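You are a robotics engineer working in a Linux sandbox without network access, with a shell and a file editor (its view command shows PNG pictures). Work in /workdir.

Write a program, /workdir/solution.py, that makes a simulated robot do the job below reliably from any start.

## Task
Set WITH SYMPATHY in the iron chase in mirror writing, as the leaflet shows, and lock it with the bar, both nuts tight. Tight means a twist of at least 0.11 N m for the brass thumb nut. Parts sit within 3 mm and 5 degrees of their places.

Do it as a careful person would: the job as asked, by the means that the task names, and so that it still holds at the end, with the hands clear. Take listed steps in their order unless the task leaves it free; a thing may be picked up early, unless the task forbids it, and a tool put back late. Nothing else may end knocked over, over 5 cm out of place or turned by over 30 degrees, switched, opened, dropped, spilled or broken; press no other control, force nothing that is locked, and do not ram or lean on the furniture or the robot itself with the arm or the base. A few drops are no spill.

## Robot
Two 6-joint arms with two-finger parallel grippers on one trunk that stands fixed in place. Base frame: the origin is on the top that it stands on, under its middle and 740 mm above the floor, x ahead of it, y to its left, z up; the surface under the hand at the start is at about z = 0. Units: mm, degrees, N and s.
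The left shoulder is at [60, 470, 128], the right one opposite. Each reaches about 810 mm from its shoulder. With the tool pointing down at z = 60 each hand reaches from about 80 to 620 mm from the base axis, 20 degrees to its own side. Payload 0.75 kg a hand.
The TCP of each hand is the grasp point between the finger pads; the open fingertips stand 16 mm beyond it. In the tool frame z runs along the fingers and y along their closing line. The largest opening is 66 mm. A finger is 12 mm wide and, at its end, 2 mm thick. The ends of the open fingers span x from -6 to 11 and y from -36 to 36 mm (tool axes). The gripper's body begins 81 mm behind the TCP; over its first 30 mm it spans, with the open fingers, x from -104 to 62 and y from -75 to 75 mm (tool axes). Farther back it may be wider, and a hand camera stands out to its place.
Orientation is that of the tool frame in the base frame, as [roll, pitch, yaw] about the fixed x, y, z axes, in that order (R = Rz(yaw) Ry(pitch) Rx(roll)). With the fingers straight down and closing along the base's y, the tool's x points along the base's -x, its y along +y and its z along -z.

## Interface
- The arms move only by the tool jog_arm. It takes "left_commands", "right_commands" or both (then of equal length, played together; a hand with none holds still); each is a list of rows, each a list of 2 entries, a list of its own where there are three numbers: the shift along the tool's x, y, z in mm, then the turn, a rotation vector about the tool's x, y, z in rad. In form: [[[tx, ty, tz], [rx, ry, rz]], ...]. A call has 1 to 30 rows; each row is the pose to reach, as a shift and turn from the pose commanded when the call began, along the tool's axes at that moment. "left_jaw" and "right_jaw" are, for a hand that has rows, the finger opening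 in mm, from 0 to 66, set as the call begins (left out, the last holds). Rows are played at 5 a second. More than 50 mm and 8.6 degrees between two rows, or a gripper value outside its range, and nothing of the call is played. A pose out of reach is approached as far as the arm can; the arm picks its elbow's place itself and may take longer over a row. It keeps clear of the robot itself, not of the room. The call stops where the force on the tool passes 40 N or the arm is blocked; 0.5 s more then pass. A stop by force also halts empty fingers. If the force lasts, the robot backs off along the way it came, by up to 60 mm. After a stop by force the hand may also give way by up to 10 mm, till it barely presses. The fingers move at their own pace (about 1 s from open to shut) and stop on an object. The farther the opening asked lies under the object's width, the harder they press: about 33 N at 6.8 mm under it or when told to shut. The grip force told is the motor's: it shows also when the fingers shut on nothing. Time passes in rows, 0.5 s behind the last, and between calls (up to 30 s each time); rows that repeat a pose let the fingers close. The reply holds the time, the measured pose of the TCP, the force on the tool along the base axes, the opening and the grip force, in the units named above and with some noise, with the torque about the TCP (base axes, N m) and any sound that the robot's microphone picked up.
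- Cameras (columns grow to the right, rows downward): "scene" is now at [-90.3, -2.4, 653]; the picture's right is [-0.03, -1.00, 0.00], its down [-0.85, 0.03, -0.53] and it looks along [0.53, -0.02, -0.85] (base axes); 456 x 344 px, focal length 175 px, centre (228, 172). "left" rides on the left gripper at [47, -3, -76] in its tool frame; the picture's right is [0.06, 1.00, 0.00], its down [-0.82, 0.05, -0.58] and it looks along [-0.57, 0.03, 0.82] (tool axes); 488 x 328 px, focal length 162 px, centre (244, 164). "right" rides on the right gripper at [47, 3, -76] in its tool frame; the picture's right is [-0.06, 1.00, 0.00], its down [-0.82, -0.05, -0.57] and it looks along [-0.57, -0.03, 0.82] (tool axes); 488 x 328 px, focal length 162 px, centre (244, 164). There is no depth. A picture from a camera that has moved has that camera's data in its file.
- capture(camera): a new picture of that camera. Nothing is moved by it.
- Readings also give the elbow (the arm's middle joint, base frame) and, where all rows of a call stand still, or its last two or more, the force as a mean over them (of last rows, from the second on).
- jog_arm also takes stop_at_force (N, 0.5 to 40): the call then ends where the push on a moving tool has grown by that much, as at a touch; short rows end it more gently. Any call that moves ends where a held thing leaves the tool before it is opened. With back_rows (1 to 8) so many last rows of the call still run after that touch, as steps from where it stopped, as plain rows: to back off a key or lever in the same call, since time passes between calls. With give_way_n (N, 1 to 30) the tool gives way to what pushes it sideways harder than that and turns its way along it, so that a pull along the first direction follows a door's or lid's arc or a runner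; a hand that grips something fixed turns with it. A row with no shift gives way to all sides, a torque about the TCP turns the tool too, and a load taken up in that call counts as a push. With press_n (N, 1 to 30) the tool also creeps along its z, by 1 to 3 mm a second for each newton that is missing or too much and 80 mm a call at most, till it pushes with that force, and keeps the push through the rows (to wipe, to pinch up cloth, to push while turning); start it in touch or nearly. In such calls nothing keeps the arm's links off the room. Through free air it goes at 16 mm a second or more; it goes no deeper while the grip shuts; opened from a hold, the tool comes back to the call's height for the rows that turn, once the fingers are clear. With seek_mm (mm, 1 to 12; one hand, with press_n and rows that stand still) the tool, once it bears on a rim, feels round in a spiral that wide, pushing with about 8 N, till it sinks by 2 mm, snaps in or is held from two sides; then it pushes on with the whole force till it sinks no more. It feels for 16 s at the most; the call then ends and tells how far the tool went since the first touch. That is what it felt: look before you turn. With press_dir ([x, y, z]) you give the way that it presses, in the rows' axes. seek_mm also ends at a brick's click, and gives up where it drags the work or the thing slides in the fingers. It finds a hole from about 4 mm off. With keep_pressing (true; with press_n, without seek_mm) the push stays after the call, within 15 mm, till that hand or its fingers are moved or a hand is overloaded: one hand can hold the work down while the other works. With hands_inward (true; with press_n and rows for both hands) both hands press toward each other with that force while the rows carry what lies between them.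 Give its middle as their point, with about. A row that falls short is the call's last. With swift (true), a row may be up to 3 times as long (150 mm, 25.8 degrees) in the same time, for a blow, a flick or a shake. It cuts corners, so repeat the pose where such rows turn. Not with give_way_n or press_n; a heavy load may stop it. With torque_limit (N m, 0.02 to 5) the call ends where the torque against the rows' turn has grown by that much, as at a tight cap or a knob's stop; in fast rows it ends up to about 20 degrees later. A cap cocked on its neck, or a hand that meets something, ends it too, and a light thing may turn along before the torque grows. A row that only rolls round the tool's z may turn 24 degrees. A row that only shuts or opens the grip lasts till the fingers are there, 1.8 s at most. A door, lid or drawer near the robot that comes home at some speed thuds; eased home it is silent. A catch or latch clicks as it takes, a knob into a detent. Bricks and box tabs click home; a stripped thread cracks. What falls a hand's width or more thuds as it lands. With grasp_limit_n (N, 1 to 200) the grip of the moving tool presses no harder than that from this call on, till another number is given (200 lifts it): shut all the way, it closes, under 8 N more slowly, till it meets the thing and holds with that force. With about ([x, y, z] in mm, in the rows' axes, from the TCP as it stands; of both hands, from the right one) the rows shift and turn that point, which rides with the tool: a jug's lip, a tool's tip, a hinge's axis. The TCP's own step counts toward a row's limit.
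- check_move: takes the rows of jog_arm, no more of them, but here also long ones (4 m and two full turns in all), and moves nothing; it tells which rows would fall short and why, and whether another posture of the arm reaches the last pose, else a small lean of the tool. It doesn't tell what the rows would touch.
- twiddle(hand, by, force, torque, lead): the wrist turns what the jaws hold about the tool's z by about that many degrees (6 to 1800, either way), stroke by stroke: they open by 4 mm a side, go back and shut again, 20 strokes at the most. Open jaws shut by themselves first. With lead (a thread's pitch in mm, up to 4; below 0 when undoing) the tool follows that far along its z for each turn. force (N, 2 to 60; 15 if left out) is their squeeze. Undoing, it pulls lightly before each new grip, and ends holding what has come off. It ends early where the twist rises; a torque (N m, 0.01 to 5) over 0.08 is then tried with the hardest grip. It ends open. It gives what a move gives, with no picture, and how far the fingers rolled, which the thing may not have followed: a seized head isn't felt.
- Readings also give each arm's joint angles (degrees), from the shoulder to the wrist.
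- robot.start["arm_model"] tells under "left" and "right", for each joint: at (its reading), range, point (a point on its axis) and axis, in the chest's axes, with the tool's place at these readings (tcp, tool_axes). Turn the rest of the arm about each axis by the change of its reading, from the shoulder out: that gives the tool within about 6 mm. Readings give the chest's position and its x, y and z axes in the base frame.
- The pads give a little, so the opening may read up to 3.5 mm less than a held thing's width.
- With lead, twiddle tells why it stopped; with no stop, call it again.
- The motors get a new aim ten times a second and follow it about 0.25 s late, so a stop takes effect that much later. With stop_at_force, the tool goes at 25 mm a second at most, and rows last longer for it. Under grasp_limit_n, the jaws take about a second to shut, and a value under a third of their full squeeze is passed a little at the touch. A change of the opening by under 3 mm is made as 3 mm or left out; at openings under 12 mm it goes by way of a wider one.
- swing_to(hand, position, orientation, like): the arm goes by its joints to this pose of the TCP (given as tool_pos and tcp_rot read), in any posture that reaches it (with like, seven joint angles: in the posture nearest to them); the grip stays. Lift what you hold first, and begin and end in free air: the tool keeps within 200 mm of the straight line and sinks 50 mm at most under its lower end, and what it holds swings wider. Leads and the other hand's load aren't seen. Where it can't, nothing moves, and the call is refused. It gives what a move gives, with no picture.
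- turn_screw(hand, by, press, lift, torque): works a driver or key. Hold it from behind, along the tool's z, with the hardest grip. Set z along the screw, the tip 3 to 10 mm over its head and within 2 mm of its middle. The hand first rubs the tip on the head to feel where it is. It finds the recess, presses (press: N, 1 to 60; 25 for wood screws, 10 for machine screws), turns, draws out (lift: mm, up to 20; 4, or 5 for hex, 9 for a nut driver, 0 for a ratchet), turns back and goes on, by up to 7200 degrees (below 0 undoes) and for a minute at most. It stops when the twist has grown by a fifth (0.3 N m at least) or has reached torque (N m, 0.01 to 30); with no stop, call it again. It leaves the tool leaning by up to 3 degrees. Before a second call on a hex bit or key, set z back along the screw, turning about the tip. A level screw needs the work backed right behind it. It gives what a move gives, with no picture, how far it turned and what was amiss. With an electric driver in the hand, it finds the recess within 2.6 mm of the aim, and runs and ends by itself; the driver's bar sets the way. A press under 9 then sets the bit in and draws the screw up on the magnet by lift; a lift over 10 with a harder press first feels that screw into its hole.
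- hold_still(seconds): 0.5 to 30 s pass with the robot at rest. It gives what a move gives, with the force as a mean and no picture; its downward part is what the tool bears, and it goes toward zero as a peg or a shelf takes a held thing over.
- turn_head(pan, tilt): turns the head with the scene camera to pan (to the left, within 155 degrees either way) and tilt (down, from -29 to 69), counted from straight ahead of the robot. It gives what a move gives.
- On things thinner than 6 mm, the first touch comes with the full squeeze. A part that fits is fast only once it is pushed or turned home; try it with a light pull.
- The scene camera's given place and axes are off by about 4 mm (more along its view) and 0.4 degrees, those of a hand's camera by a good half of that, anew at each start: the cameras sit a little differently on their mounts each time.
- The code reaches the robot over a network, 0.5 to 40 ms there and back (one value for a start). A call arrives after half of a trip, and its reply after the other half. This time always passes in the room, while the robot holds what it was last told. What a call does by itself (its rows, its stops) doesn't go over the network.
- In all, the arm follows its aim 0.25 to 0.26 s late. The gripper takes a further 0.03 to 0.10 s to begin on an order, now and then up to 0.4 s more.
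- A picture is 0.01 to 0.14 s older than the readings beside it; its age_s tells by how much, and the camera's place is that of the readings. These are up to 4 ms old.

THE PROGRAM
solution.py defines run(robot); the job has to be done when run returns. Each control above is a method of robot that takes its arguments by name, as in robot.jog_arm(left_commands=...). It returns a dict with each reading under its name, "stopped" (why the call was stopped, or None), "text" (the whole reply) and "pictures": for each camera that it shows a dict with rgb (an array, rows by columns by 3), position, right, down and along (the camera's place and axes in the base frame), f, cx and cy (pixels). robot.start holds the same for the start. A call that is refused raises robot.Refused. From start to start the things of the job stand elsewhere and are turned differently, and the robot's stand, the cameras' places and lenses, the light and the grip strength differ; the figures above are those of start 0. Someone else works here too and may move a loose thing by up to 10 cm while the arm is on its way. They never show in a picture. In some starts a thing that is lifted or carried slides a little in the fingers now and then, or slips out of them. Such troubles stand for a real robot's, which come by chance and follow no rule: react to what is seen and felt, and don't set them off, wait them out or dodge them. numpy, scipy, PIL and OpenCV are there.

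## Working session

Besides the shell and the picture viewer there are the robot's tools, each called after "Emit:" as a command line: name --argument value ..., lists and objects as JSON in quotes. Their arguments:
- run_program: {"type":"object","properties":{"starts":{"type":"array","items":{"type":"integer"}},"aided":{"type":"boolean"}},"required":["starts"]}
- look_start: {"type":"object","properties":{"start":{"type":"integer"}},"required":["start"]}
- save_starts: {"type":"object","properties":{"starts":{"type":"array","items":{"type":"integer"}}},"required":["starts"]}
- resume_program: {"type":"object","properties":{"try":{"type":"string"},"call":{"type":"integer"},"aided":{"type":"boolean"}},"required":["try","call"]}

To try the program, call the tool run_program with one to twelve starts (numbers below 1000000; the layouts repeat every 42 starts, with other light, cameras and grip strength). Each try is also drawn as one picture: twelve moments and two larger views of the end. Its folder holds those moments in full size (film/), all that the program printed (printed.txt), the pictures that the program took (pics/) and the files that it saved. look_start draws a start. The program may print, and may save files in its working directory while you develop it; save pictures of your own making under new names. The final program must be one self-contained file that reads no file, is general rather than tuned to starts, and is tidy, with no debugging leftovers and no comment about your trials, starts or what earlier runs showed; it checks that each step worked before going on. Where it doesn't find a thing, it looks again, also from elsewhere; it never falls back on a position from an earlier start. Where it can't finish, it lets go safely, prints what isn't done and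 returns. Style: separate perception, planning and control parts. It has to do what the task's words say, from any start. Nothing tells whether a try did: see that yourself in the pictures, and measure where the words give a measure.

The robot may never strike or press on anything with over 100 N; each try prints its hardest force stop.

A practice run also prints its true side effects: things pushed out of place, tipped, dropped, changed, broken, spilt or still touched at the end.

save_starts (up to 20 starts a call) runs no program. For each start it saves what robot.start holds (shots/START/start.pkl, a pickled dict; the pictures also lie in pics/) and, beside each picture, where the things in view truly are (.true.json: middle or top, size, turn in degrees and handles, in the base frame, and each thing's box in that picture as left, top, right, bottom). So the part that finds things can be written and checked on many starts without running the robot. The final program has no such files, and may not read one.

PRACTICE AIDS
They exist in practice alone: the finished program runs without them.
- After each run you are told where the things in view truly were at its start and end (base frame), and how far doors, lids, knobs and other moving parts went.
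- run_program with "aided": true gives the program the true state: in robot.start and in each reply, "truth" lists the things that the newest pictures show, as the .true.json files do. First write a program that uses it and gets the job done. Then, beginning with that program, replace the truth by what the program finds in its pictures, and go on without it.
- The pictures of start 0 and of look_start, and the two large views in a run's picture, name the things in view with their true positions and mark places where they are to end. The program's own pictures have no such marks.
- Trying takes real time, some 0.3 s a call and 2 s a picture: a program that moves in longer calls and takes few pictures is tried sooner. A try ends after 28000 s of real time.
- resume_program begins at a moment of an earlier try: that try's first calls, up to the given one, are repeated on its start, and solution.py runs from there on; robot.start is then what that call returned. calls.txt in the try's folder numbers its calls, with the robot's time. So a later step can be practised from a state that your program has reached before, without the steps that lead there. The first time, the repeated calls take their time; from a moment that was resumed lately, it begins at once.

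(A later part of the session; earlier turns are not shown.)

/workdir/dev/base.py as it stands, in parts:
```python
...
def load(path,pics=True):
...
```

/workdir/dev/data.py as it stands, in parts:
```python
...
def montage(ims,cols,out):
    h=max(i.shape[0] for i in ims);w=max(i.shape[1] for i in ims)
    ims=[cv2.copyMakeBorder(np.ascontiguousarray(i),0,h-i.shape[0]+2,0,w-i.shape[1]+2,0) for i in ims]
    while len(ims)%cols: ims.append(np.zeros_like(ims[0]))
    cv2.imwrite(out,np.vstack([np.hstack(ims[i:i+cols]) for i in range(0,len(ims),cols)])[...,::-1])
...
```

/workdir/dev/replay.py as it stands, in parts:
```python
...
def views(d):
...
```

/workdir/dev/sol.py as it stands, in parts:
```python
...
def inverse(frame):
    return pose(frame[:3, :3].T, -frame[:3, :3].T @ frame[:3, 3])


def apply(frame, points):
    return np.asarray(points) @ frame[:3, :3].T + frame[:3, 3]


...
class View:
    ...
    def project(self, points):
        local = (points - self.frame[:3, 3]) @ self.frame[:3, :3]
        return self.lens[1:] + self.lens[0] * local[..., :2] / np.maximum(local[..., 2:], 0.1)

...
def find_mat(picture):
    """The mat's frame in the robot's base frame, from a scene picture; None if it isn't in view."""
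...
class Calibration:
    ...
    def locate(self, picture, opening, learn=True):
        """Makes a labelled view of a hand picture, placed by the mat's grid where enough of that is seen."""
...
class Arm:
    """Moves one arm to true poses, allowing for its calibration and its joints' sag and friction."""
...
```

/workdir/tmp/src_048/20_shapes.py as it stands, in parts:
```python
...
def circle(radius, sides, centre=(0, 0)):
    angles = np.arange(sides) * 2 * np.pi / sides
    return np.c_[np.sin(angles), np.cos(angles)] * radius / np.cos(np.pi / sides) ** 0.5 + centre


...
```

View /workdir/tmp/o.png

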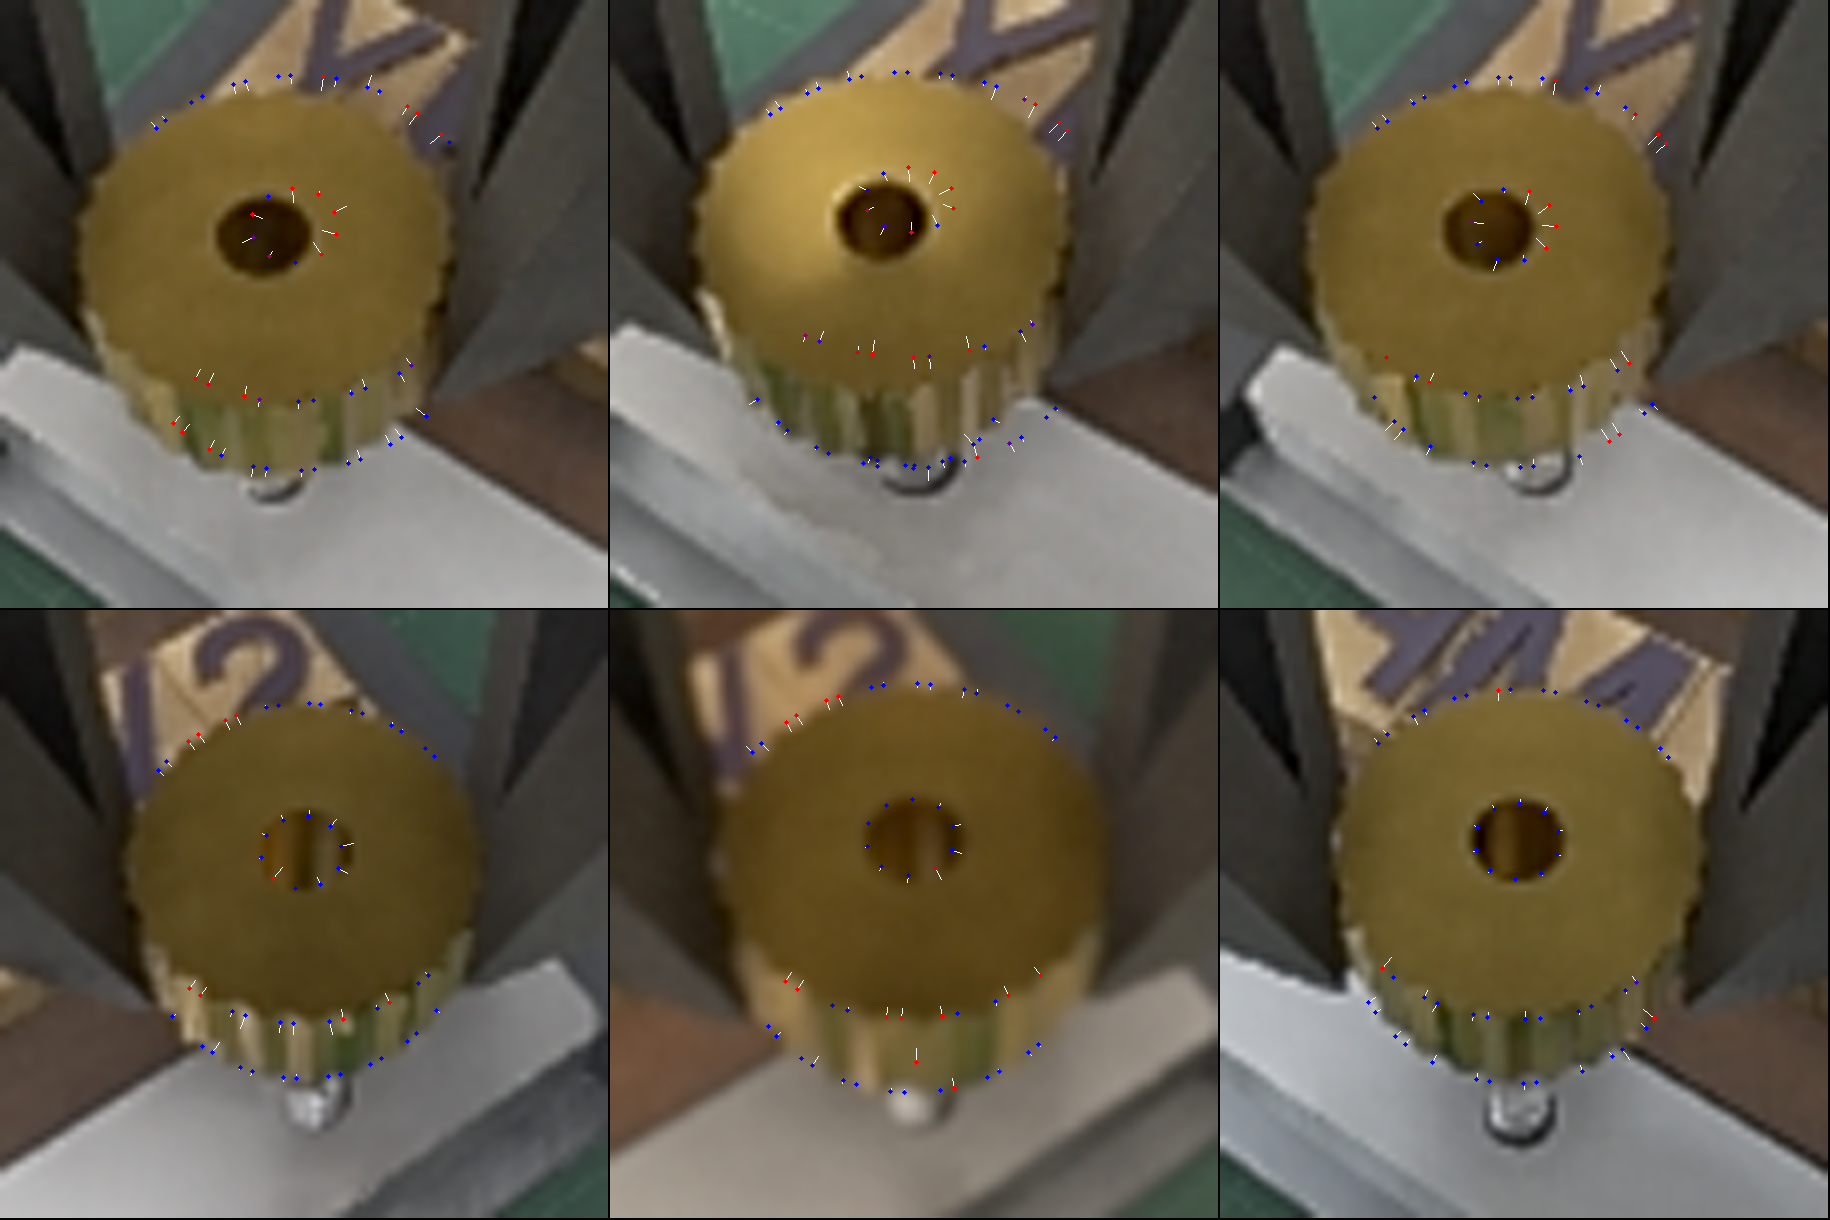

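```bash
cd /workdir && cat src/30_camera.py
```

```text
# ======================================================================================================
# Perception: cameras and the mat
# ======================================================================================================

def reported_pose(picture):
    left, _, right = np.linalg.svd(np.array([picture['right'], picture['down'], picture['along']]).T)
    return pose(left @ right, picture['position'])


class View:
    """A picture with its camera's pose and lens (focal length and centre)."""

    def __init__(self, rgb, frame, lens):
        self.rgb, self.frame, self.lens = rgb, frame, np.array(lens, float)
        smooth = cv2.GaussianBlur(rgb.astype(np.float32), (0, 0), 1.0) + 4
        red, green, blue = np.moveaxis(smooth, -1, 0)
        self.green = (green > 1.2 * red) & (green > 1.02 * blue) & (green > 25)
        self.pale = (smooth.min(-1) > 0.72 * smooth.max(-1)) & (green > 85) & ~self.green

    def rays(self, pixels):
        flat = (pixels - self.lens[1:]) / self.lens[0]
        return np.concatenate([flat, np.ones(flat.shape[:-1] + (1,))], -1)

    def on_level(self, pixels, height):
        rays = self.rays(pixels) @ self.frame[:3, :3].T
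        reach = (height - self.frame[2, 3]) / np.minimum(rays[..., 2], -1e-3)
        return self.frame[:3, 3] + rays * reach[..., None]

    def project(self, points):
        local = (points - self.frame[:3, 3]) @ self.frame[:3, :3]
        return self.lens[1:] + self.lens[0] * local[..., :2] / np.maximum(local[..., 2:], 0.1)

    def colour_cast(self):
        """The gains of red, green and blue that give the mat its true colour; None without enough mat."""
        mat = self.rgb[::3, ::3][self.green[::3, ::3]] + 2.0
        return np.exp([-0.42, 0, -0.21]) / np.median(mat / mat[:, 1:2], axis=0) if len(mat) > 800 else None

    def classify(self, balance, mount, opening):
        """Gives each pixel a colour class and a tone; it is hidden where the fingers are."""
        self.balance = balance
        smooth = (cv2.GaussianBlur(self.rgb.astype(np.float32), (0, 0), 0.8) + 2) * np.float32(balance)
        red, yellow = np.log(smooth[..., 0] / smooth[..., 1]), np.log(smooth[..., 1] / smooth[..., 2])
        warm = red + 0.12 * np.maximum(yellow, 0) > 0.1
        labels = np.where(red < -0.2, MAT, PLAIN).astype(np.uint8)
        corners = self.frame[:3, :3].T @ (np.c_[rectangle(*MAT_HALF - 3), [MAT_TOP] * 4] - self.frame[:3, 3]).T
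        rays = self.rays(lattice(np.arange(0.0, labels.shape[1], 4), np.arange(0.0, labels.shape[0], 4)) + 2)
        over_mat = (rays @ np.cross(corners.T, np.roll(corners.T, -1, axis=0)).T > 0).all(1)
        over_mat = cv2.resize(np.uint8(over_mat).reshape(-1, labels.shape[0] // 4).T, labels.shape[::-1])
        labels[(labels == PLAIN) & (over_mat > 0)] = STEEL
        labels[warm] = WOOD
        labels[ndimage.binary_fill_holes(warm) & (red > -0.1) & (cv2.blur(np.float32(warm), (21, 21)) > 0.4)] = WOOD
        labels[(red > -0.15) & (yellow > np.interp(smooth[..., 1], (160, 215, 240), (0.68, 0.55, 0.17)))] = BRASS
        for side in (-1, 1):
            outline = np.int32(self.project(apply(self.frame @ inverse(mount), finger_outline(opening, side))))
            cv2.fillPoly(labels, [outline], HIDDEN)
            cv2.polylines(labels, [outline], True, HIDDEN, 5)
        labels[:2] = labels[-2:] = labels[:, :2] = labels[:, -2:] = HIDDEN
        shine = np.log(smooth[..., 1] / np.median(np.r_[smooth[labels == MAT][::9, 1], 80]))
        self.labels = labels
        self.tones = np.float16(np.clip(np.where(labels == STEEL, shine / 0.5, yellow / 0.42), 0, 1))
        self.scenery = self.green = self.pale = None

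    def outline(self, part):
        """The pixels within the outline of a part's corners."""
        hull = cv2.convexHull(np.int32(np.clip(self.project(part.corners), -2e3, 2e3)))
        return cv2.fillConvexPoly(np.zeros(self.labels.shape, np.uint8), hull, 1) > 0

    def labels_at(self, points, image=None):
        columns, rows = np.clip(self.project(points), 0, np.array(self.labels.shape[::-1]) - 1).astype(int).T
        return (self.labels if image is None else image)[rows, columns]


def mat_misfit(view, mats, stride):
    """For each mat pose (x, y, yaw): how many pixels are green beside that mat or pale upon it."""
    rows, columns = np.mgrid[0:view.green.shape[0]:stride, 0:view.green.shape[1]:stride].reshape(2, -1)
    points = view.on_level(np.c_[columns, rows] + 0.5, MAT_TOP)
    near = np.linalg.norm(points - view.frame[:3, 3], axis=1) < 2.8 * view.frame[2, 3]
    green, pale = points[near & view.green[rows, columns]], points[near & view.pale[rows, columns]]

    def beyond(some, mat):
        return (np.abs((some[:, :2] - mat[:2]) @ rz(mat[2])[:2, :2]) - MAT_HALF).max(1, initial=-1e3)

    return np.array([(beyond(green, mat) > 1).sum() + (beyond(pale, mat) < -1).sum() for mat in mats])


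def find_mat(picture):
    """The mat's frame in the robot's base frame, from a scene picture; None if it isn't in view."""
    view = View(picture['rgb'], reported_pose(picture), (picture['f'], picture['cx'], picture['cy']))
    solid = cv2.morphologyEx(view.green.astype(np.uint8), cv2.MORPH_OPEN, np.ones((3, 3), np.uint8))
    labels, count = ndimage.label(ndimage.binary_dilation(solid, iterations=4))
    if count == 0:
        return None
    rows, columns = np.nonzero(solid * (labels == np.bincount(labels[solid > 0]).argmax()))
    if len(rows) < 2500:
        return None
    points = view.on_level(np.c_[columns, rows] + 0.5, MAT_TOP)[:, :2]
    corners = cv2.boxPoints(cv2.minAreaRect(points.astype(np.float32)))
    across = min(corners[1] - corners[0], corners[2] - corners[1], key=np.linalg.norm)
    mat = np.r_[corners.mean(0), np.arctan(across[1] / across[0])]
    for step in (32, 16, 8, 4, 2, 2, 1):
        choices = mat + lattice(*[(0, -1, 1)] * 3) * [step / 2, step, step / 800]
        mat = choices[mat_misfit(view, choices, 1).argmin()]
    return pose(rz(mat[2]), (mat[0], mat[1], 0))


def find_leaflet(picture, base):
    """A solid round the leaflet, which leans behind the mat; it is found by its print in a scene picture."""
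    view = View(picture['rgb'], base @ reported_pose(picture), (picture['f'], picture['cx'], picture['cy']))
    (width, height), across = LEAFLET_SIZE, np.arange(-380.0, 381, 4)
    pixels = np.float32(view.project(apply(LEAFLET_FACE, lattice([0], across, np.arange(15.0, height, 4)))))
    grey = np.log(cv2.remap(view.rgb.max(-1), pixels.reshape(len(across), -1, 2), None, cv2.INTER_LINEAR) + 4.0)
    printed = ndimage.maximum_filter(np.abs(grey - ndimage.gaussian_filter1d(grey, 2.5, axis=0)), 7) > 0.06
    scores = np.convolve(printed.mean(1) - 0.4, np.ones(width // 4), 'valid')
    middles = across[width // 8:][:len(scores)][scores > scores.max() - 0.6]
    half = np.array([60, (np.ptp(middles) + width) / 2, height / 2 + 20])
    return LEAFLET_FACE @ shift(half[0] - 12, (middles.min() + middles.max()) / 2, height / 2), half


class GridFit:
    """Finds a hand camera's pose from the lines printed on the mat."""

    def __init__(self, view):
        self.view = view
        grey = view.rgb.astype(np.float32) @ np.float32([0.3, 0.5, 0.2])
        grey = np.log(cv2.GaussianBlur(grey, (0, 0), 1.1) + 4)
        gx, gy = cv2.Sobel(grey, -1, 1, 0) / 8, cv2.Sobel(grey, -1, 0, 1) / 8
        xx, yy, xy = (cv2.Sobel(grey, -1, *order) / 4 for order in ((2, 0), (0, 2), (1, 1)))
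        ridge = np.maximum(np.hypot((xx - yy) / 2, xy) - (xx + yy) / 2, 0)
        angle = np.arctan2(cv2.GaussianBlur(-xy * ridge, (0, 0), 2),
                           cv2.GaussianBlur((yy - xx) / 2 * ridge, (0, 0), 2)) / 2
        nx, ny = np.cos(angle), np.sin(angle)
        crest = -(xx * nx * nx + 2 * xy * nx * ny + yy * ny * ny)
        offset = (gx * nx + gy * ny) / np.maximum(crest, 1e-6)
        inner = cv2.erode(view.green.astype(np.uint8), np.ones((9, 9), np.uint8))
        crest = (crest * inner * (np.abs(offset) < 0.6))[2:-2, 2:-2]
        rows, columns = np.nonzero(crest > 0.004)
        order = np.argsort(-crest[rows, columns])[:2000]
        self.weight = np.minimum(crest[rows, columns][order] / 0.03, 1)
        at = (rows[order] + 2, columns[order] + 2)
        self.pixels = np.c_[at[1] + offset[at] * nx[at], at[0] + offset[at] * ny[at]] + 0.5
        self.tangents = np.c_[ny[at], -nx[at]]

    def _marks(self):
        """Each mark's ray, the axis that its line crosses, its place on that axis and its weight."""
        view = self.view
        points = view.on_level(self.pixels, MAT_TOP)
        along = np.abs(unit(view.on_level(self.pixels + self.tangents, MAT_TOP) - points))
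        axis = (along[:, 0] > along[:, 1]).astype(int)
        near = np.linalg.norm(points - view.frame[:3, 3], axis=1) < 3.2 * (view.frame[2, 3] - MAT_TOP)
        weight = self.weight * near * (along.max(1) > 0.93)
        return view.rays(self.pixels), axis, points[np.arange(len(axis)), axis], weight

    def search(self, angle, depth):
        """Turns and lifts the camera, within these bounds, till the marks fall on a regular grid."""
        frame = self.view.frame
        rays, axis, _, weight = self._marks()
        rays = unit(rays) @ frame[:3, :3].T
        used = np.nonzero((weight > 0) & (rays[:, 2] < -0.45))[0][:600]
        rays, axis, weight = rays[used].astype(np.float32), axis[used], weight[used].astype(np.float32)
        height = frame[2, 3] - MAT_TOP
        count = int(np.ceil(angle / (np.clip(200 / height, 0.8, 1.4) * DEG)))
        turns = lattice(*[np.linspace(-angle, angle, 2 * count + 1)] * 3)
        turns = Rotation.from_rotvec(turns[np.linalg.norm(turns, axis=1) <= 1.2 * angle]).as_matrix()
        turned = rays @ turns.astype(np.float32).transpose(0, 2, 1)
        slope = np.where(axis == 0, turned[..., 0], turned[..., 1]) / -turned[..., 2]
        families = np.c_[weight * (axis == 0), weight * (axis == 1)]
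        lifts = np.linspace(-depth, depth, 2 * int(np.ceil(depth / 4)) + 1)
        scores = []
        for lift in lifts:
            phase = slope * np.float32((height + lift) * 2 * np.pi / GRID_PITCH)
            scores.append(np.hypot(np.cos(phase) @ families, np.sin(phase) @ families).sum(1))
        i, j = np.unravel_index(np.argmax(scores), (len(lifts), len(turns)))
        self.view.frame = pose(turns[j] @ frame[:3, :3], frame[:3, 3] + lifts[i] * UP)

    def snap(self):
        """Slides the camera the shortest way that lays the marks on the grid's lines."""
        _, axis, place, weight = self._marks()
        wave = -weight * np.exp(2j * np.pi * place / GRID_PITCH)
        slide = [-np.angle(wave[axis == k].sum()) * GRID_PITCH / (2 * np.pi) for k in (0, 1)]
        self.view.frame = shift(*slide) @ self.view.frame

    def refine(self, expected, covariance):
        """Fits the pose. Returns the number of marks that fit and their information on pose and lens."""
        view, prior = self.view, np.linalg.inv(covariance)
        for width in (2.5, 1.5, 1.0, 0.7, 0.5, 0.5):
            rays, axis, place, weight = self._marks()
            rotation, origin, each = view.frame[:3, :3], view.frame[:3, 3], np.arange(len(axis))
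            normal = np.zeros_like(rays)
            normal[each, axis] = origin[2] - MAT_TOP
            normal[:, 2] = (np.floor(place / GRID_PITCH) + 0.5) * GRID_PITCH - origin[axis]
            local, outer = normal @ rotation, rays @ rotation.T
            scale = view.lens[0] / np.hypot(local[:, 0], local[:, 1])
            error = scale * (local * rays).sum(1)
            slopes = np.zeros((len(axis), 9))
            slopes[each, axis] = -outer[:, 2]
            slopes[:, 2] = outer[each, axis]
            slopes[:, 3:6] = np.cross(outer, normal)
            slopes[:, 6:] = -np.c_[(local[:, :2] * rays[:, :2]).sum(1), local[:, :2]] / view.lens[0]
            slopes *= scale[:, None]
            trust = weight / (1 + (error / width) ** 2) ** 2 / 0.6 ** 2
            information = slopes.T @ (slopes * trust[:, None])
            pull = prior @ difference(expected, view.frame) - slopes[:, :6].T @ (trust * error)
            view.frame = nudged(view.frame, np.linalg.solve(information[:6, :6] + prior, pull))
        fitting = (weight > 0) & (np.abs(error) < 0.7)
        share = weight[fitting].sum() / max(weight.sum(), 1e-9)
        count = min((fitting & (axis == 0)).sum(), (fitting & (axis == 1)).sum()) if share > 0.5 else 0
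        lens_pull = -slopes[:, 6:].T @ (trust * error)
        return count, information, lens_pull


class Calibration:
    """Learns from hand pictures where an arm's tool and camera truly are for given joint readings."""

    OFFSETS, GAINS, BASE, MOUNT, LENS = slice(0, 6), slice(6, 12), slice(12, 18), slice(18, 24), slice(24, 27)
    SPREAD = np.r_[np.array([1.2, 0.8, 0.8, 3, 2, 2.5]) * DEG, [0.003] * 6,
                   [8, 8, 2], np.array([0.25, 0.25, 0.4]) * DEG, [2.5] * 3, [0.25 * DEG] * 3, [1.2, 0.7, 0.7]]
    SCATTER = np.diag(np.r_[[0.4] * 3, [0.12 * DEG] * 3] ** 2)
    CELLS = lattice(*[np.arange(-2, 3) * GRID_PITCH] * 2)

    def __init__(self, chain, base, mount, lens):
        self.chain = chain
        self.given_base, self.given_mount, self.given_lens = base @ shift(*chain.shoulder), mount, np.array(lens)
        self.values = np.zeros(len(self.SPREAD))
        self.covariance = np.diag(self.SPREAD ** 2)
        self.sightings, self.finger_sightings, self.casts = [], [], []
        self.cell, self.cell_misfits = np.zeros(2), (self.CELLS ** 2).sum(1) / 60
        self._unpack()

    def _unpack(self):
        self.shoulder = nudged(self.given_base, self.values[self.BASE])
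        self.base = self.shoulder @ shift(*-self.chain.shoulder)
        self.mount = nudged(self.given_mount, self.values[self.MOUNT])
        self.lens = self.given_lens + self.values[self.LENS]

    def _true_joints(self, joints):
        return joints + self.values[self.OFFSETS] + self.values[self.GAINS] * (joints - PARKED)

    def tool(self, joints):
        return self.base @ self.chain.forward(self._true_joints(joints))

    def joints(self, tool):
        """The readings at which the tool truly has this pose."""
        true, gains = self.chain.solve(inverse(self.base) @ tool), self.values[self.GAINS]
        return (true - self.values[self.OFFSETS] + gains * PARKED) / (1 + gains)

    def _camera(self, joints):
        """The camera's pose, and how it and the lens change with each of the values."""
        tool, axes, pivots = self.chain.links(self._true_joints(joints))
        tool, axes, pivots = self.base @ tool, axes @ self.base[:3, :3].T, apply(self.base, pivots)
        camera = tool @ self.mount
        slopes = np.zeros((9, len(self.values)))
        slopes[:6, self.OFFSETS] = np.c_[np.cross(axes, camera[:3, 3] - pivots), axes].T
        slopes[:6, self.GAINS] = slopes[:6, self.OFFSETS] * (joints - PARKED)
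        slopes[:6, self.BASE] = np.eye(6)
        slopes[:3, 15:18] = np.cross(np.eye(3), camera[:3, 3] - self.shoulder[:3, 3]).T
        slopes[:6, self.MOUNT] = np.kron(np.eye(2), tool[:3, :3])
        slopes[6:, self.LENS] = np.eye(3)
        return camera, slopes

    def _solve(self):
        information = np.diag(self.SPREAD ** -2)
        pull = -information @ self.values
        for joints, frame, lens, weight in self.sightings:
            camera, slopes = self._camera(joints)
            error = np.r_[difference(frame, camera), lens - self.lens]
            weighted = slopes.T @ weight / (1 + error @ weight @ error / 40)
            information, pull = information + weighted @ slopes, pull + weighted @ error
        for fingers, weight in self.finger_sightings:
            seen = self.mount @ fingers
            slopes = np.zeros((6, len(self.values)))
            slopes[:, self.MOUNT] = np.eye(6)
            slopes[:3, 21:24] = np.cross(np.eye(3), seen[:3, 3] - self.mount[:3, 3]).T
            information = information + slopes.T @ weight @ slopes
            pull = pull + slopes.T @ weight @ difference(np.eye(4), seen)
        self.covariance = np.linalg.inv(information)
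        self.values = self.values + self.covariance @ pull
        self._unpack()

    def _find_fingers(self, view, opening):
        """Learns how the camera sits on the hand from the outline of the empty fingers."""
        inside = View(view.rgb, self.mount, self.lens)
        inside.labels, inside.balance = np.full(view.rgb.shape[:2], PLAIN), np.ones(3)
        reaches = (2.5, 1.5) if self.finger_sightings else (14, 10, 6, 4, 2.5, 1.5)
        fingers = fit_edges(Part(fingers_shape(opening), np.eye(4)), [inside], [], reaches, [4] * 3 + [0.4 * DEG] * 3)
        if fingers.match > 0.6:
            scatter = 0.3 * np.linalg.pinv(fingers.information) + np.diag([0.3] * 3 + [0.8 * DEG] * 3) ** 2
            self.finger_sightings.append((inverse(self.mount) @ fingers.frame, np.linalg.inv(scatter)))
            self._solve()

    def _choose_cell(self, view):
        """The grid looks the same from each of its cells; the mat's outline in the sightings tells them apart."""
        self.cell_misfits += mat_misfit(view, np.c_[self.cell - self.CELLS, np.zeros(len(self.CELLS))], 4)
        slide = self.CELLS[self.cell_misfits.argmin()] - self.cell
        self.cell += slide
        self.values[self.BASE][:2] += slide
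        self._unpack()
        self.sightings = [(joints, shift(*slide) @ frame, *rest) for joints, frame, *rest in self.sightings]
        view.frame = shift(*slide) @ view.frame

    def _place(self, view, covariance, learn):
        """Corrects a view's pose by the mat's grid, unless too little of that is seen or it fits too badly."""
        spread, expected = np.sqrt(np.diag(covariance)), view.frame
        grid = GridFit(view)
        if len(grid.pixels) < 100:
            return
        if spread[3:].max() > 0.3 * DEG:
            grid.search(min(3.5 * spread[3:].max(), 8 * DEG), min(3.5 * spread[2], 24))
        grid.snap()
        count, information, lens_pull = grid.refine(expected, 4 * covariance)
        error = difference(view.frame, expected)
        if count < 40 or error @ np.linalg.solve(covariance, error) > 70:
            view.frame = expected
        elif learn and count >= 100 and len(self.sightings) < 45:
            measured = np.linalg.inv(information + np.diag([1e-3] * 6 + [0.02] * 3))
            step = measured[:, 6:] @ lens_pull
            measured[:6, :6] += self.SCATTER
            weight = np.linalg.inv(measured)
            self.sightings.append((view.joints, nudged(view.frame, step), view.lens + step[6:], weight))
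            if len(self.sightings) < 12:
                self._choose_cell(view)
            for _ in range(6 if len(self.sightings) < 6 else 1):
                self._solve()

    def locate(self, picture, opening, learn=True):
        """Makes a labelled view of a hand picture, placed by the mat's grid where enough of that is seen."""
        view = View(picture['rgb'], None, self.lens)
        view.calibration, view.picture, view.opening = self, picture, opening
        if learn and opening > 45 and len(self.finger_sightings) < 12:
            self._find_fingers(view, opening)
        view.joints = self.chain.solve(reported_pose(picture) @ inverse(self.given_mount))
        view.frame, slopes = self._camera(view.joints)
        count = len(self.sightings)  #dev
        self._place(view, (slopes @ self.covariance @ slopes.T)[:6, :6] + 2 * self.SCATTER, learn)
        view.located = not np.allclose(view.frame, self._camera(view.joints)[0]) or count < len(self.sightings)  #dev
        self.casts += [cast for cast in [view.colour_cast()] if cast is not None]
        view.classify(np.median(self.casts or [np.ones(3)], axis=0), self.mount, opening)
        return view
```

```bash
cd /workdir && awk '/^move/{arm=$9; nm=$3} /^    held/{print arm, substr(nm,1,6), $0}' runs/048_start3036/dev.txt | grep '^left' | cut -c1-120 | head -32; grep 'view left' runs/048_start3036/dev.txt | awk 'NR<25 || NR%8==0' | cut -c1-120 | head -45
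```

```text
left butter     held m0.52 n102 11 [-1.01  0.83 -0.36  0.57  0.13  0.89] 28.8
left W(-55.     held m0.55 n94 6 [ 0.67  0.1   1.73  0.1  -0.37 -0.12] 28.8
left I(109.     held m0.80 n45 0 [ 0.49  0.    0.36 -0.    0.95 -0.03] 28.8
left T(69.7     held m0.66 n64 0 [ 0.75  0.01  0.68  0.03  0.31 -0.14] 28.8
left H(-124     held m0.62 n82 0 [-0.33  0.04 -0.22 -0.    0.4   0.09] 28.8
left H(-8.2     held m0.67 n82 0 [-0.2   0.01  0.62 -0.01 -0.08  0.04] 28.8
left H(-46.     held m0.63 n84 1 [ 1.08  0.1  -5.91  0.01 -1.92 -0.03] 28.8
left strip(     held m0.64 n42 1 [ 0.43  0.57 -6.86  0.16  5.47 -0.94] 12.8
left S(-12.     held m0.54 n77 0 [ 0.23  0.2   0.11  0.07  1.24 -0.07] 28.8
left M(-171     held m0.66 n35 8 [ -0.53  -0.03  -3.57  -0.03 -10.42  -0.1 ] 22.1
left M(-44.     held m0.66 n22 0 [ 0.56  0.03 -0.03  0.   -1.81  0.05] 28.8
left M(-43.     held m0.64 n101 1 [-0.26  0.07  1.05  0.09  0.4  -0.25] 28.8
left A(-169     held m0.65 n73 3 [0.25 0.09 1.22 0.07 1.89 0.02] 28.8
left bar(71     held m0.61 n63 13 [ 3.5   0.65 -3.51  0.31  2.16 -0.73] 21.2
left bar(71     held m0.75 n62 0 [-0.01  0.23  0.2   0.11 -0.09 -0.12] 21.2
left bar(71     held m0.84 n65 10 [-4.23  0.77  3.94  0.28  4.26  0.6 ] 21.2
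left bar(71     held m0.87 n64 0 [0.1  0.18 0.22 0.03 0.23 0.01] 21.2
left bar(71     held m0.88 n64 0 [-0.05  0.01 -0.07 -0.04  0.09 -0.02] 21.2
left nut(-2     held m0.52 n38 9 [-4.81  0.06 -1.66  0.01 20.15  0.01] 12.1
left nut(-8     held m0.31 n53 0 [0.33 0.06 0.12 0.02 0.09 0.04] 24.5
left nut(-4     held m0.41 n57 3 [ 2.82  0.07 -2.51  0.01 12.1  -0.01] 24.5
left nut(-4     held m0.41 n56 0 [ 0.21 -0.   -0.02 -0.01 -0.82  0.01] 24.5
left nut(-4     held m0.49 n56 3 [-1.35  0.06 -0.22  0.02 11.67 -0.02] 24.3
left nut(-4     held m0.55 n54 3 [-0.79  0.04 -0.29  0.02 10.68 -0.02] 24.1
left nut(-4     held m0.47 n55 0 [ 0.16  0.04  0.06  0.01  1.33 -0.01] 24.1
left nut(-6     held m0.42 n48 0 [ 0.21  0.05  0.1   0.03  0.2  -0.01] 24.5
left nut(-6     held m0.41 n48 0 [ 0.21  0.04 -0.1   0.04 -0.88 -0.  ] 24.5
left nut(-6     held m0.49 n54 13 [ 3.72  0.11 -3.96  0.05 -6.47  0.02] 24.5
left nut(-6     held m0.53 n58 15 [ 3.72  0.06 -4.6   0.04  7.81  0.01] 24.5
left nut(-6     held m0.49 n60 3 [ 0.22  0.06 -2.53  0.04 12.99 -0.02] 24.5
left nut(-6     held m0.55 n63 3 [ 2.07  0.07 -4.08  0.01 10.67 -0.01] 24.1
left nut(-6     held m0.59 n57 12 [-5.03  0.08  1.    0.01  4.1  -0.01] 21.8
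  view left [-22.   306.08 137.15] True 1 [-0.44 -0.76  0.93  0.11 -0.09  0.01]
  view left [ 28.78 406.03 139.  ] True 2 [-0.71  1.16  0.49 -0.08 -0.13 -0.05]
  view left [-62.58 331.7  135.99] True 3 [-3.14  1.8   0.72 -0.07 -0.16  0.09]
  view left [ 61.6  264.9  134.59] True 4 [ 0.97 -1.01 -0.03 -0.1  -0.16  0.06]
  view left [-119.27  457.02  121.95] True 5 [ 0.62  0.67  1.05 -0.01  0.31 -0.15]
  view left [-122.9   302.65  120.94] True 6 [-0.61  1.07  0.65  0.1   0.01  0.05]
  view left [-119.69  196.3   119.35] True 7 [ 0.22  0.25  0.22  0.13 -0.04  0.1 ]
  view left [-68.47  91.16 116.87] True 8 [ 0.29  0.34 -0.25 -0.02 -0.07  0.05]
  view left [-69.21 -12.43 118.98] True 9 [ 0.25  0.11 -0.39 -0.04 -0.02 -0.06]
  view left [137.3  352.71 120.32] True 10 [-1.98  0.96  0.63  0.02 -0.31 -0.04]
  view left [141.37 299.65 119.33] True 11 [-0.03  1.99  0.18 -0.07 -0.29  0.11]
  view left [137.6   90.65 119.87] True 12 [-0.9   1.66  0.09  0.07 -0.33 -0.05]
  view left [ 33.69  39.24 118.41] True 13 [-0.17  2.26 -0.3  -0.07 -0.26 -0.05]
  view left [-119.21  197.83  121.89] True 14 [ 2.22  2.4  -0.39 -0.04 -0.24 -0.1 ]
  view left [-151.53  176.7    82.13] False 14 [0. 0. 0. 0. 0. 0.]
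  view left [-175.68  203.75   81.17] False 14 [ 0. -0.  0. -0. -0.  0.]
  view left [-175.66  102.61   79.22] False 14 [ 0. -0.  0.  0.  0.  0.]
  view left [-3.71  6.5  89.52] True 27 [ 0.14  0.57  0.13  0.06 -0.27  0.03]
  view left [-31.88  37.04  90.46] True 28 [-0.05 -0.93  0.09  0.07 -0.03  0.04]
  view left [-65.15  10.02  90.4 ] True 29 [-3.16  1.52  0.41  0.06  0.08 -0.19]
  view left [-36.42 202.22 119.38] True 41 [ 0.11 -0.69 -0.21 -0.26  0.11 -0.07]
  view left [-37.09 231.3  119.92] True 42 [ 0.43 -0.61 -0.37 -0.39  0.2  -0.1 ]
  view left [ -9.29 173.26 119.88] True 43 [-1.3  -0.64  0.14  0.11 -0.03 -0.03]
  view left [ 31.81 220.58  80.29] False 43 [ 0. -0.  0. -0.  0.  0.]
  view left [-121.48  191.66   78.  ] True 45 [ 2.72 -3.26 -1.1   0.5  -0.01 -0.04]
  view left [-138.07  313.58  117.84] True 45 [-1.11  1.75 -0.31  0.13 -0.04 -0.05]
  view left [-71.37 516.82 120.35] True 45 [ 1.36  1.15 -0.47  0.07  0.18  0.09]
  view left [ 21.62 139.22  78.98] False 45 [-0. -0.  0. -0. -0. -0.]
  view left [-31.65  38.49  89.45] True 45 [-0.42 -0.58  0.05  0.16 -0.09  0.05]
  view left [-154.47  125.73  119.99] True 45 [-0.41  0.77 -0.09  0.22 -0.01  0.04]
  view left [-153.37  123.96  120.22] True 45 [ 0.61  1.08 -0.21  0.17  0.05  0.13]
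  view left [-3.51  8.36 88.62] True 45 [ 0.59  0.61  0.01  0.15 -0.29  0.07]
  view left [-126.07  207.84  120.36] True 45 [-1.8   4.09 -0.38  0.19  0.14  0.  ]
  view left [-61.17 206.56 118.37] True 45 [ 0.23 -0.61 -0.43 -0.15  0.13 -0.12]
  view left [-3.03 10.59 88.72] True 45 [ 0.65  0.76  0.06  0.11 -0.27  0.04]
  view left [-45.02  86.94 116.95] True 45 [-1.03 -0.99 -0.78 -0.05  0.01 -0.11]
  view left [-68.52 147.33 118.86] True 45 [ 0.76  3.88 -0.71  0.32 -0.19 -0.14]
  view left [-79.94  35.65 118.82] True 45 [-3.24  3.52 -0.78  0.14  0.03 -0.15]
  view left [-67.88   7.64  89.5 ] True 45 [ 0.69  1.4  -0.19  0.16 -0.28  0.04]
  view left [-54.62 157.13 120.5 ] True 45 [-1.66 -0.09 -0.06  0.18 -0.04 -0.03]
  view left [-40.87 230.41 119.27] True 45 [-1.97  2.98 -0.48  0.08  0.21 -0.08]
  view left [ 72.36 220.26  77.87] False 45 [-0. -0.  0.  0.  0. -0.]
  view left [-34.53  35.54  89.93] True 45 [-0.54 -0.34  0.1   0.13 -0.09  0.05]
```

```bash
cd /workdir && sed -n '152,232p' src/20_shapes.py | grep -n -A32 'def fingers_shape\|def finger_outline' | cut -d- -f2- | head -70; cat > dev/e_fingers.py <<'E'
# e_fingers.py dirs... : replays the start of runs with the current code and prints the finger fits
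import sys,os; sys.path.insert(0,'/workdir/dev')
from replay import *
import pickle
for d in sys.argv[1:]:
    L=[e for e in load(d) if not e[0].startswith('note')]; start=L[0][2]; out={}
    op={'left':66,'right':66}
    for n,k,r in L[1:]:
        if isinstance(r,dict):
            for h in op:
                if h+'_opening' in r: op[h]=r[h+'_opening']
        if n=='capture' and k['camera'] in op and op[k['camera']]>45 and len(out.setdefault(k['camera'],[]))<14:
            out[k['camera']].append((r['pictures'][k['camera']],op[k['camera']]))
    pickle.dump((dict((a,b) for a,b in start.items() if a!='truth'),out),open('/workdir/tmp/fing/'+os.path.basename(d)+'.pkl','wb'))
E
mkdir -p tmp/fing; time python3 dev/e_fingers.py runs/04[4-8]_start*; du -sh tmp/fing
```

```text
10:def finger_outline(opening, side):
    return (FINGER + (0, opening / 2, 0)) * (1, side, 1)


14:def fingers_shape(opening):
    edges = []
    for side in (-1, 1):
        outline = finger_outline(opening, side)
        for index, outward in ((0, (0, -side, 0)), (1, (0, -side, 0)), (3, (1, 0, 1))):
            edges.append(edge(*outline[index:index + 2], -UP, -UP, np.array(outward), DARKER))
    return Shape('fingers', np.zeros(3), HIDDEN, 0, edges)


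class Part:
    """A thing of the job and its pose."""

    def __init__(self, shape, frame):
        self.shape, self.frame = shape, frame
        self.match = self.gain = self.support = 0.0
        self.views, self.information = [], None
        self.flat = self.set = self.sure = False
        self.studies = 0

    @property
    def centre(self):
        return self.frame[:3, 3]

    @property
    def corners(self):
        return apply(self.frame, self.shape.corners)

    def guess(self):
        """A copy that can be fitted without moving this part."""
        return Part(self.shape, self.frame)

    def solids(self):
        return [(self.frame @ shift(*centre), half) for centre, half in self.shape.boxes]
813M	tmp/fing
real	0m39.567s
user	0m35.153s
sys	0m2.316s
```

```bash
cd /workdir && sed -n '152,163p' src/20_shapes.py; df -h /workdir | tail -1; cat > tmp/f7.py <<'E'
import sys,pickle,glob,os; sys.path.insert(0,'/workdir/dev')
from state import *
class R:
    class Refused(Exception): pass
def trial(name,hand,show=False):
    start,P=pickle.load(open(f'/workdir/tmp/fing/{name}.pkl','rb')); r=R(); r.start=start
    base=sol.inverse(sol.find_mat(start['pictures']['scene'])); a=sol.Arm(r,hand,base); c=a.calibration; res=[]; ims=[]
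    fe=sol.fit_edges
    def hook(part,views,*k,**kk):
        p=fe(part,views,*k,**kk)
        if p.shape.name=='fingers':
            res.append((p.match,(sol.inverse(c.given_mount)@views[0].frame@sol.inverse(views[0].frame)@c.given_mount@sol.inverse(views[0].frame)@p.frame)[:3,3]))
            if show:
                v=views[0]; s=2; im=cv2.resize(np.uint8(255*(v.rgb/255.)**.6),None,fx=s,fy=s,interpolation=cv2.INTER_CUBIC)
                for q in v.project(sol.apply(p.frame,p.shape.edges[:,:3])): cv2.circle(im,tuple(map(int,q*s)),2,(255,0,0),-1)
                ims.append(im[::-1,::-1])
        return p
    sol.fit_edges=hook
    for pic,op in P[hand]: c.locate(pic,op)
    sol.fit_edges=fe
    return res,c,ims
if __name__=='__main__':
    for name in sys.argv[1:]:
        for hand in ('left','right'):
            res,c,_=trial(name,hand)
            print(name,hand[0],len(c.finger_sightings),' '.join(f'{m*100:.0f}' for m,_ in res),(c.values[c.MOUNT]*sol.DD).round(1),c.values[c.LENS].round(1),flush=True)
E
ls tmp/fing | sed 's/.pkl//' | xargs -P2 -n10 python3 tmp/f7.py > tmp/fing.log; sort -k3,3n tmp/fing.log | cut -c1-150 | head -24; wc -l tmp/fing.log; grep 3036 tmp/fing.log
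```

```text
# The posture in which an arm waits: waist, shoulder, elbow, forearm roll, wrist pitch and wrist roll.
PARKED = np.array([0, -9.5, 101.5, 0, 88, 0]) * DEG

# A finger's outline as the hand camera sees it, in tool axes; y counts from the half opening.
TIP = np.array([3.8, 0.0, 16.1])
FINGER = np.array([[-17.1, 4.5, -28.9], [-1.25, 0.1, 16.1], [8.85, 0.1, 16.1], [8.85, 2.1, 15], [14.5, 14.55, -13],
                   [29, 16, -47.5], [29, 90, -47.5], [-9, 90, -90], [-40, 10, -90]])


def finger_outline(opening, side):
    return (FINGER + (0, opening / 2, 0)) * (1, side, 1)

/dev/vda        252G   17G   65G  21% /
047_start3027 r 7 90 92 88 93 86 92 93 [-0.4 -3.   0.1  0.1  0.  -0. ] [ 1.1 -0.4  0.9]
048_start3043 r 7 93 89 90 88 91 91 84 [-0.9  0.8 -0.1  0.   0.   0.1] [0.7 0.3 0.5]
044_start2035 r 8 94 94 92 95 88 87 86 93 [ 2.8  2.3 -2.7 -0.1 -0.1  0. ] [0.1 0.4 0.2]
045_start3008 r 8 90 93 94 92 86 95 75 92 [ 1.1 -0.6  0.6 -0.1 -0.   0. ] [-0.5  0.1 -0.1]
048_start3036 l 8 54 63 60 65 57 64 66 63 59 63 55 55 68 61 [ 1.3 -1.1  4.3 -0.3  0.3 -0.1] [-2.   0.8 -0.4]
044_start2061 r 9 89 94 89 86 87 85 88 94 89 [ 2.7 -1.8 -0.8  0.1 -0.1  0.1] [1.1 0.1 0.2]
045_start3000 r 9 92 93 94 94 92 88 88 86 95 [-1.5 -1.  -0.8  0.2 -0.1 -0.1] [0.3 0.3 0. ]
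045_start3004 r 9 89 91 94 91 89 88 79 91 90 [ 0.   0.9 -2.2 -0.1 -0.1 -0. ] [1.7 0.1 1.1]
045_start3006 r 9 93 88 94 95 89 94 90 94 89 [ 2.9  1.2 -3.  -0.2 -0.1 -0. ] [0.9 0.3 0.7]
046_start3020 r 9 91 93 93 90 91 90 86 77 67 [-2.  -0.3  1.   0.  -0.1  0. ] [0.2 0.  0.5]
047_start3028 r 9 95 92 92 86 91 93 93 94 93 [ 0.3 -1.6  1.9  0.  -0.3 -0. ] [ 1.   0.2 -0. ]
045_start3003 r 10 93 94 94 94 74 89 88 79 86 89 [-3.2 -0.1  0.3  0.  -0.3  0.1] [0.8 0.5 0.4]
046_start3021 r 10 92 91 91 89 95 95 91 94 92 92 [ 1.3 -0.9 -2.2  0.1 -0.1 -0. ] [ 1.4 -0.4  0.1]
048_start3042 r 10 94 94 93 91 94 87 84 93 94 92 [ 0.8  1.6 -1.4  0.   0.1  0. ] [0.5 0.5 0.4]
044_start1008 r 11 89 93 93 94 80 89 94 89 91 79 91 [-0.4 -1.7  6.8 -0.1  0.   0.1] [1.5 0.  0.4]
045_start3011 l 11 92 94 93 91 92 93 82 77 79 92 85 [ 2.2  0.4 -2.3  0.1 -0.1 -0.1] [ 0.8 -0.   0.2]
047_start3024 r 11 91 94 94 95 89 91 88 93 94 82 87 [-3.3  0.9  2.9  0.1 -0.1  0. ] [-0.3 -0.1 -0.3]
044_start1008 l 12 89 90 95 93 95 93 85 78 78 93 92 87 [-0.7 -0.3  0.5  0.  -0.1  0.1] [ 0.1 -0.1 -0.2]
044_start2020 l 12 89 92 93 92 93 92 90 81 84 92 94 86 [ 0.2  2.4 -1.3  0.1 -0.1 -0.1] [ 0.2 -0.   0. ]
044_start2020 r 12 95 94 92 88 90 93 92 92 84 94 94 85 [-0.3 -0.2  1.2 -0.   0.2  0.1] [-0.1  0.3  0. ]
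044_start2021 l 12 94 94 92 93 83 87 87 81 91 90 87 90 [ 1.5 -2.6 -1.6  0.1 -0.3  0. ] [-0.1  0.1 -0.2]
044_start2021 r 12 92 94 94 95 86 88 91 89 93 84 84 94 [-1.  -0.6  0.9  0.1 -0.2 -0.1] [-0.   0.  -0.2]
044_start2022 l 12 91 94 93 91 95 88 92 91 83 85 94 94 [-1.1 -1.3  2.4 -0.1  0.1  0. ] [ 0.6 -0.2  0.3]
044_start2022 r 12 93 92 94 94 79 83 90 88 92 94 93 86 [-0.  -2.9  2.4  0.1 -0.1  0. ] [ 1.  -0.   0.3]
120 tmp/fing.log
048_start3036 l 8 54 63 60 65 57 64 66 63 59 63 55 55 68 61 [ 1.3 -1.1  4.3 -0.3  0.3 -0.1] [-2.   0.8 -0.4]
048_start3036 r 12 92 93 91 92 89 89 93 86 92 76 93 70 [ 1.  -0.2 -2.2 -0.  -0.1  0. ] [ 0.3 -0.   0.3]
```

```bash
cd /workdir && cat > tmp/f8.py <<'E'
import sys; sys.path.insert(0,'/workdir/tmp')
from f7 import *
res,c,ims=trial('048_start3036','left',True)
for m,p in res: print(round(m,2),p.round(1))
montage([ims[0],ims[3]],2,'/workdir/tmp/o.png')
E
python3 tmp/f8.py; awk '{for(i=4;i<=NF && $i !~ /\[/;i++) print $i}' tmp/fing.log | sort -n | uniq -c | head -30 | tr '\n' ';'
```

```text
0.54 [ 0.9 -1.3 87.5]
0.63 [ 0.9 -1.2 86.9]
0.6 [ 0.7 -1.2 86.6]
0.65 [ 0.7 -1.1 86.6]
0.57 [ 0.7 -1.  86.3]
0.64 [ 0.7 -1.1 86.7]
0.66 [ 0.6 -1.2 86.6]
0.63 [ 0.6 -1.1 86.5]
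0.59 [ 0.6 -1.1 86.5]
0.63 [ 0.7 -0.9 86.1]
0.55 [ 0.6 -1.1 86.4]
0.55 [ 0.5 -1.3 86.8]
0.68 [ 0.7 -1.2 86.6]
0.61 [ 0.5 -1.1 86.3]
      1 47;      1 54;      2 55;      1 57;      1 59;      1 60;      1 61;      3 63;      1 64;      2 65;      2 66;      2 67;      1 68;      1 69;      2 70;      4 71;      3 72;      8 73;      4 74;      5 75;      7 76;      8 77;     17 78;     19 79;     15 80;     20 81;     24 82;     31 83;     46 84;     38 85;
```

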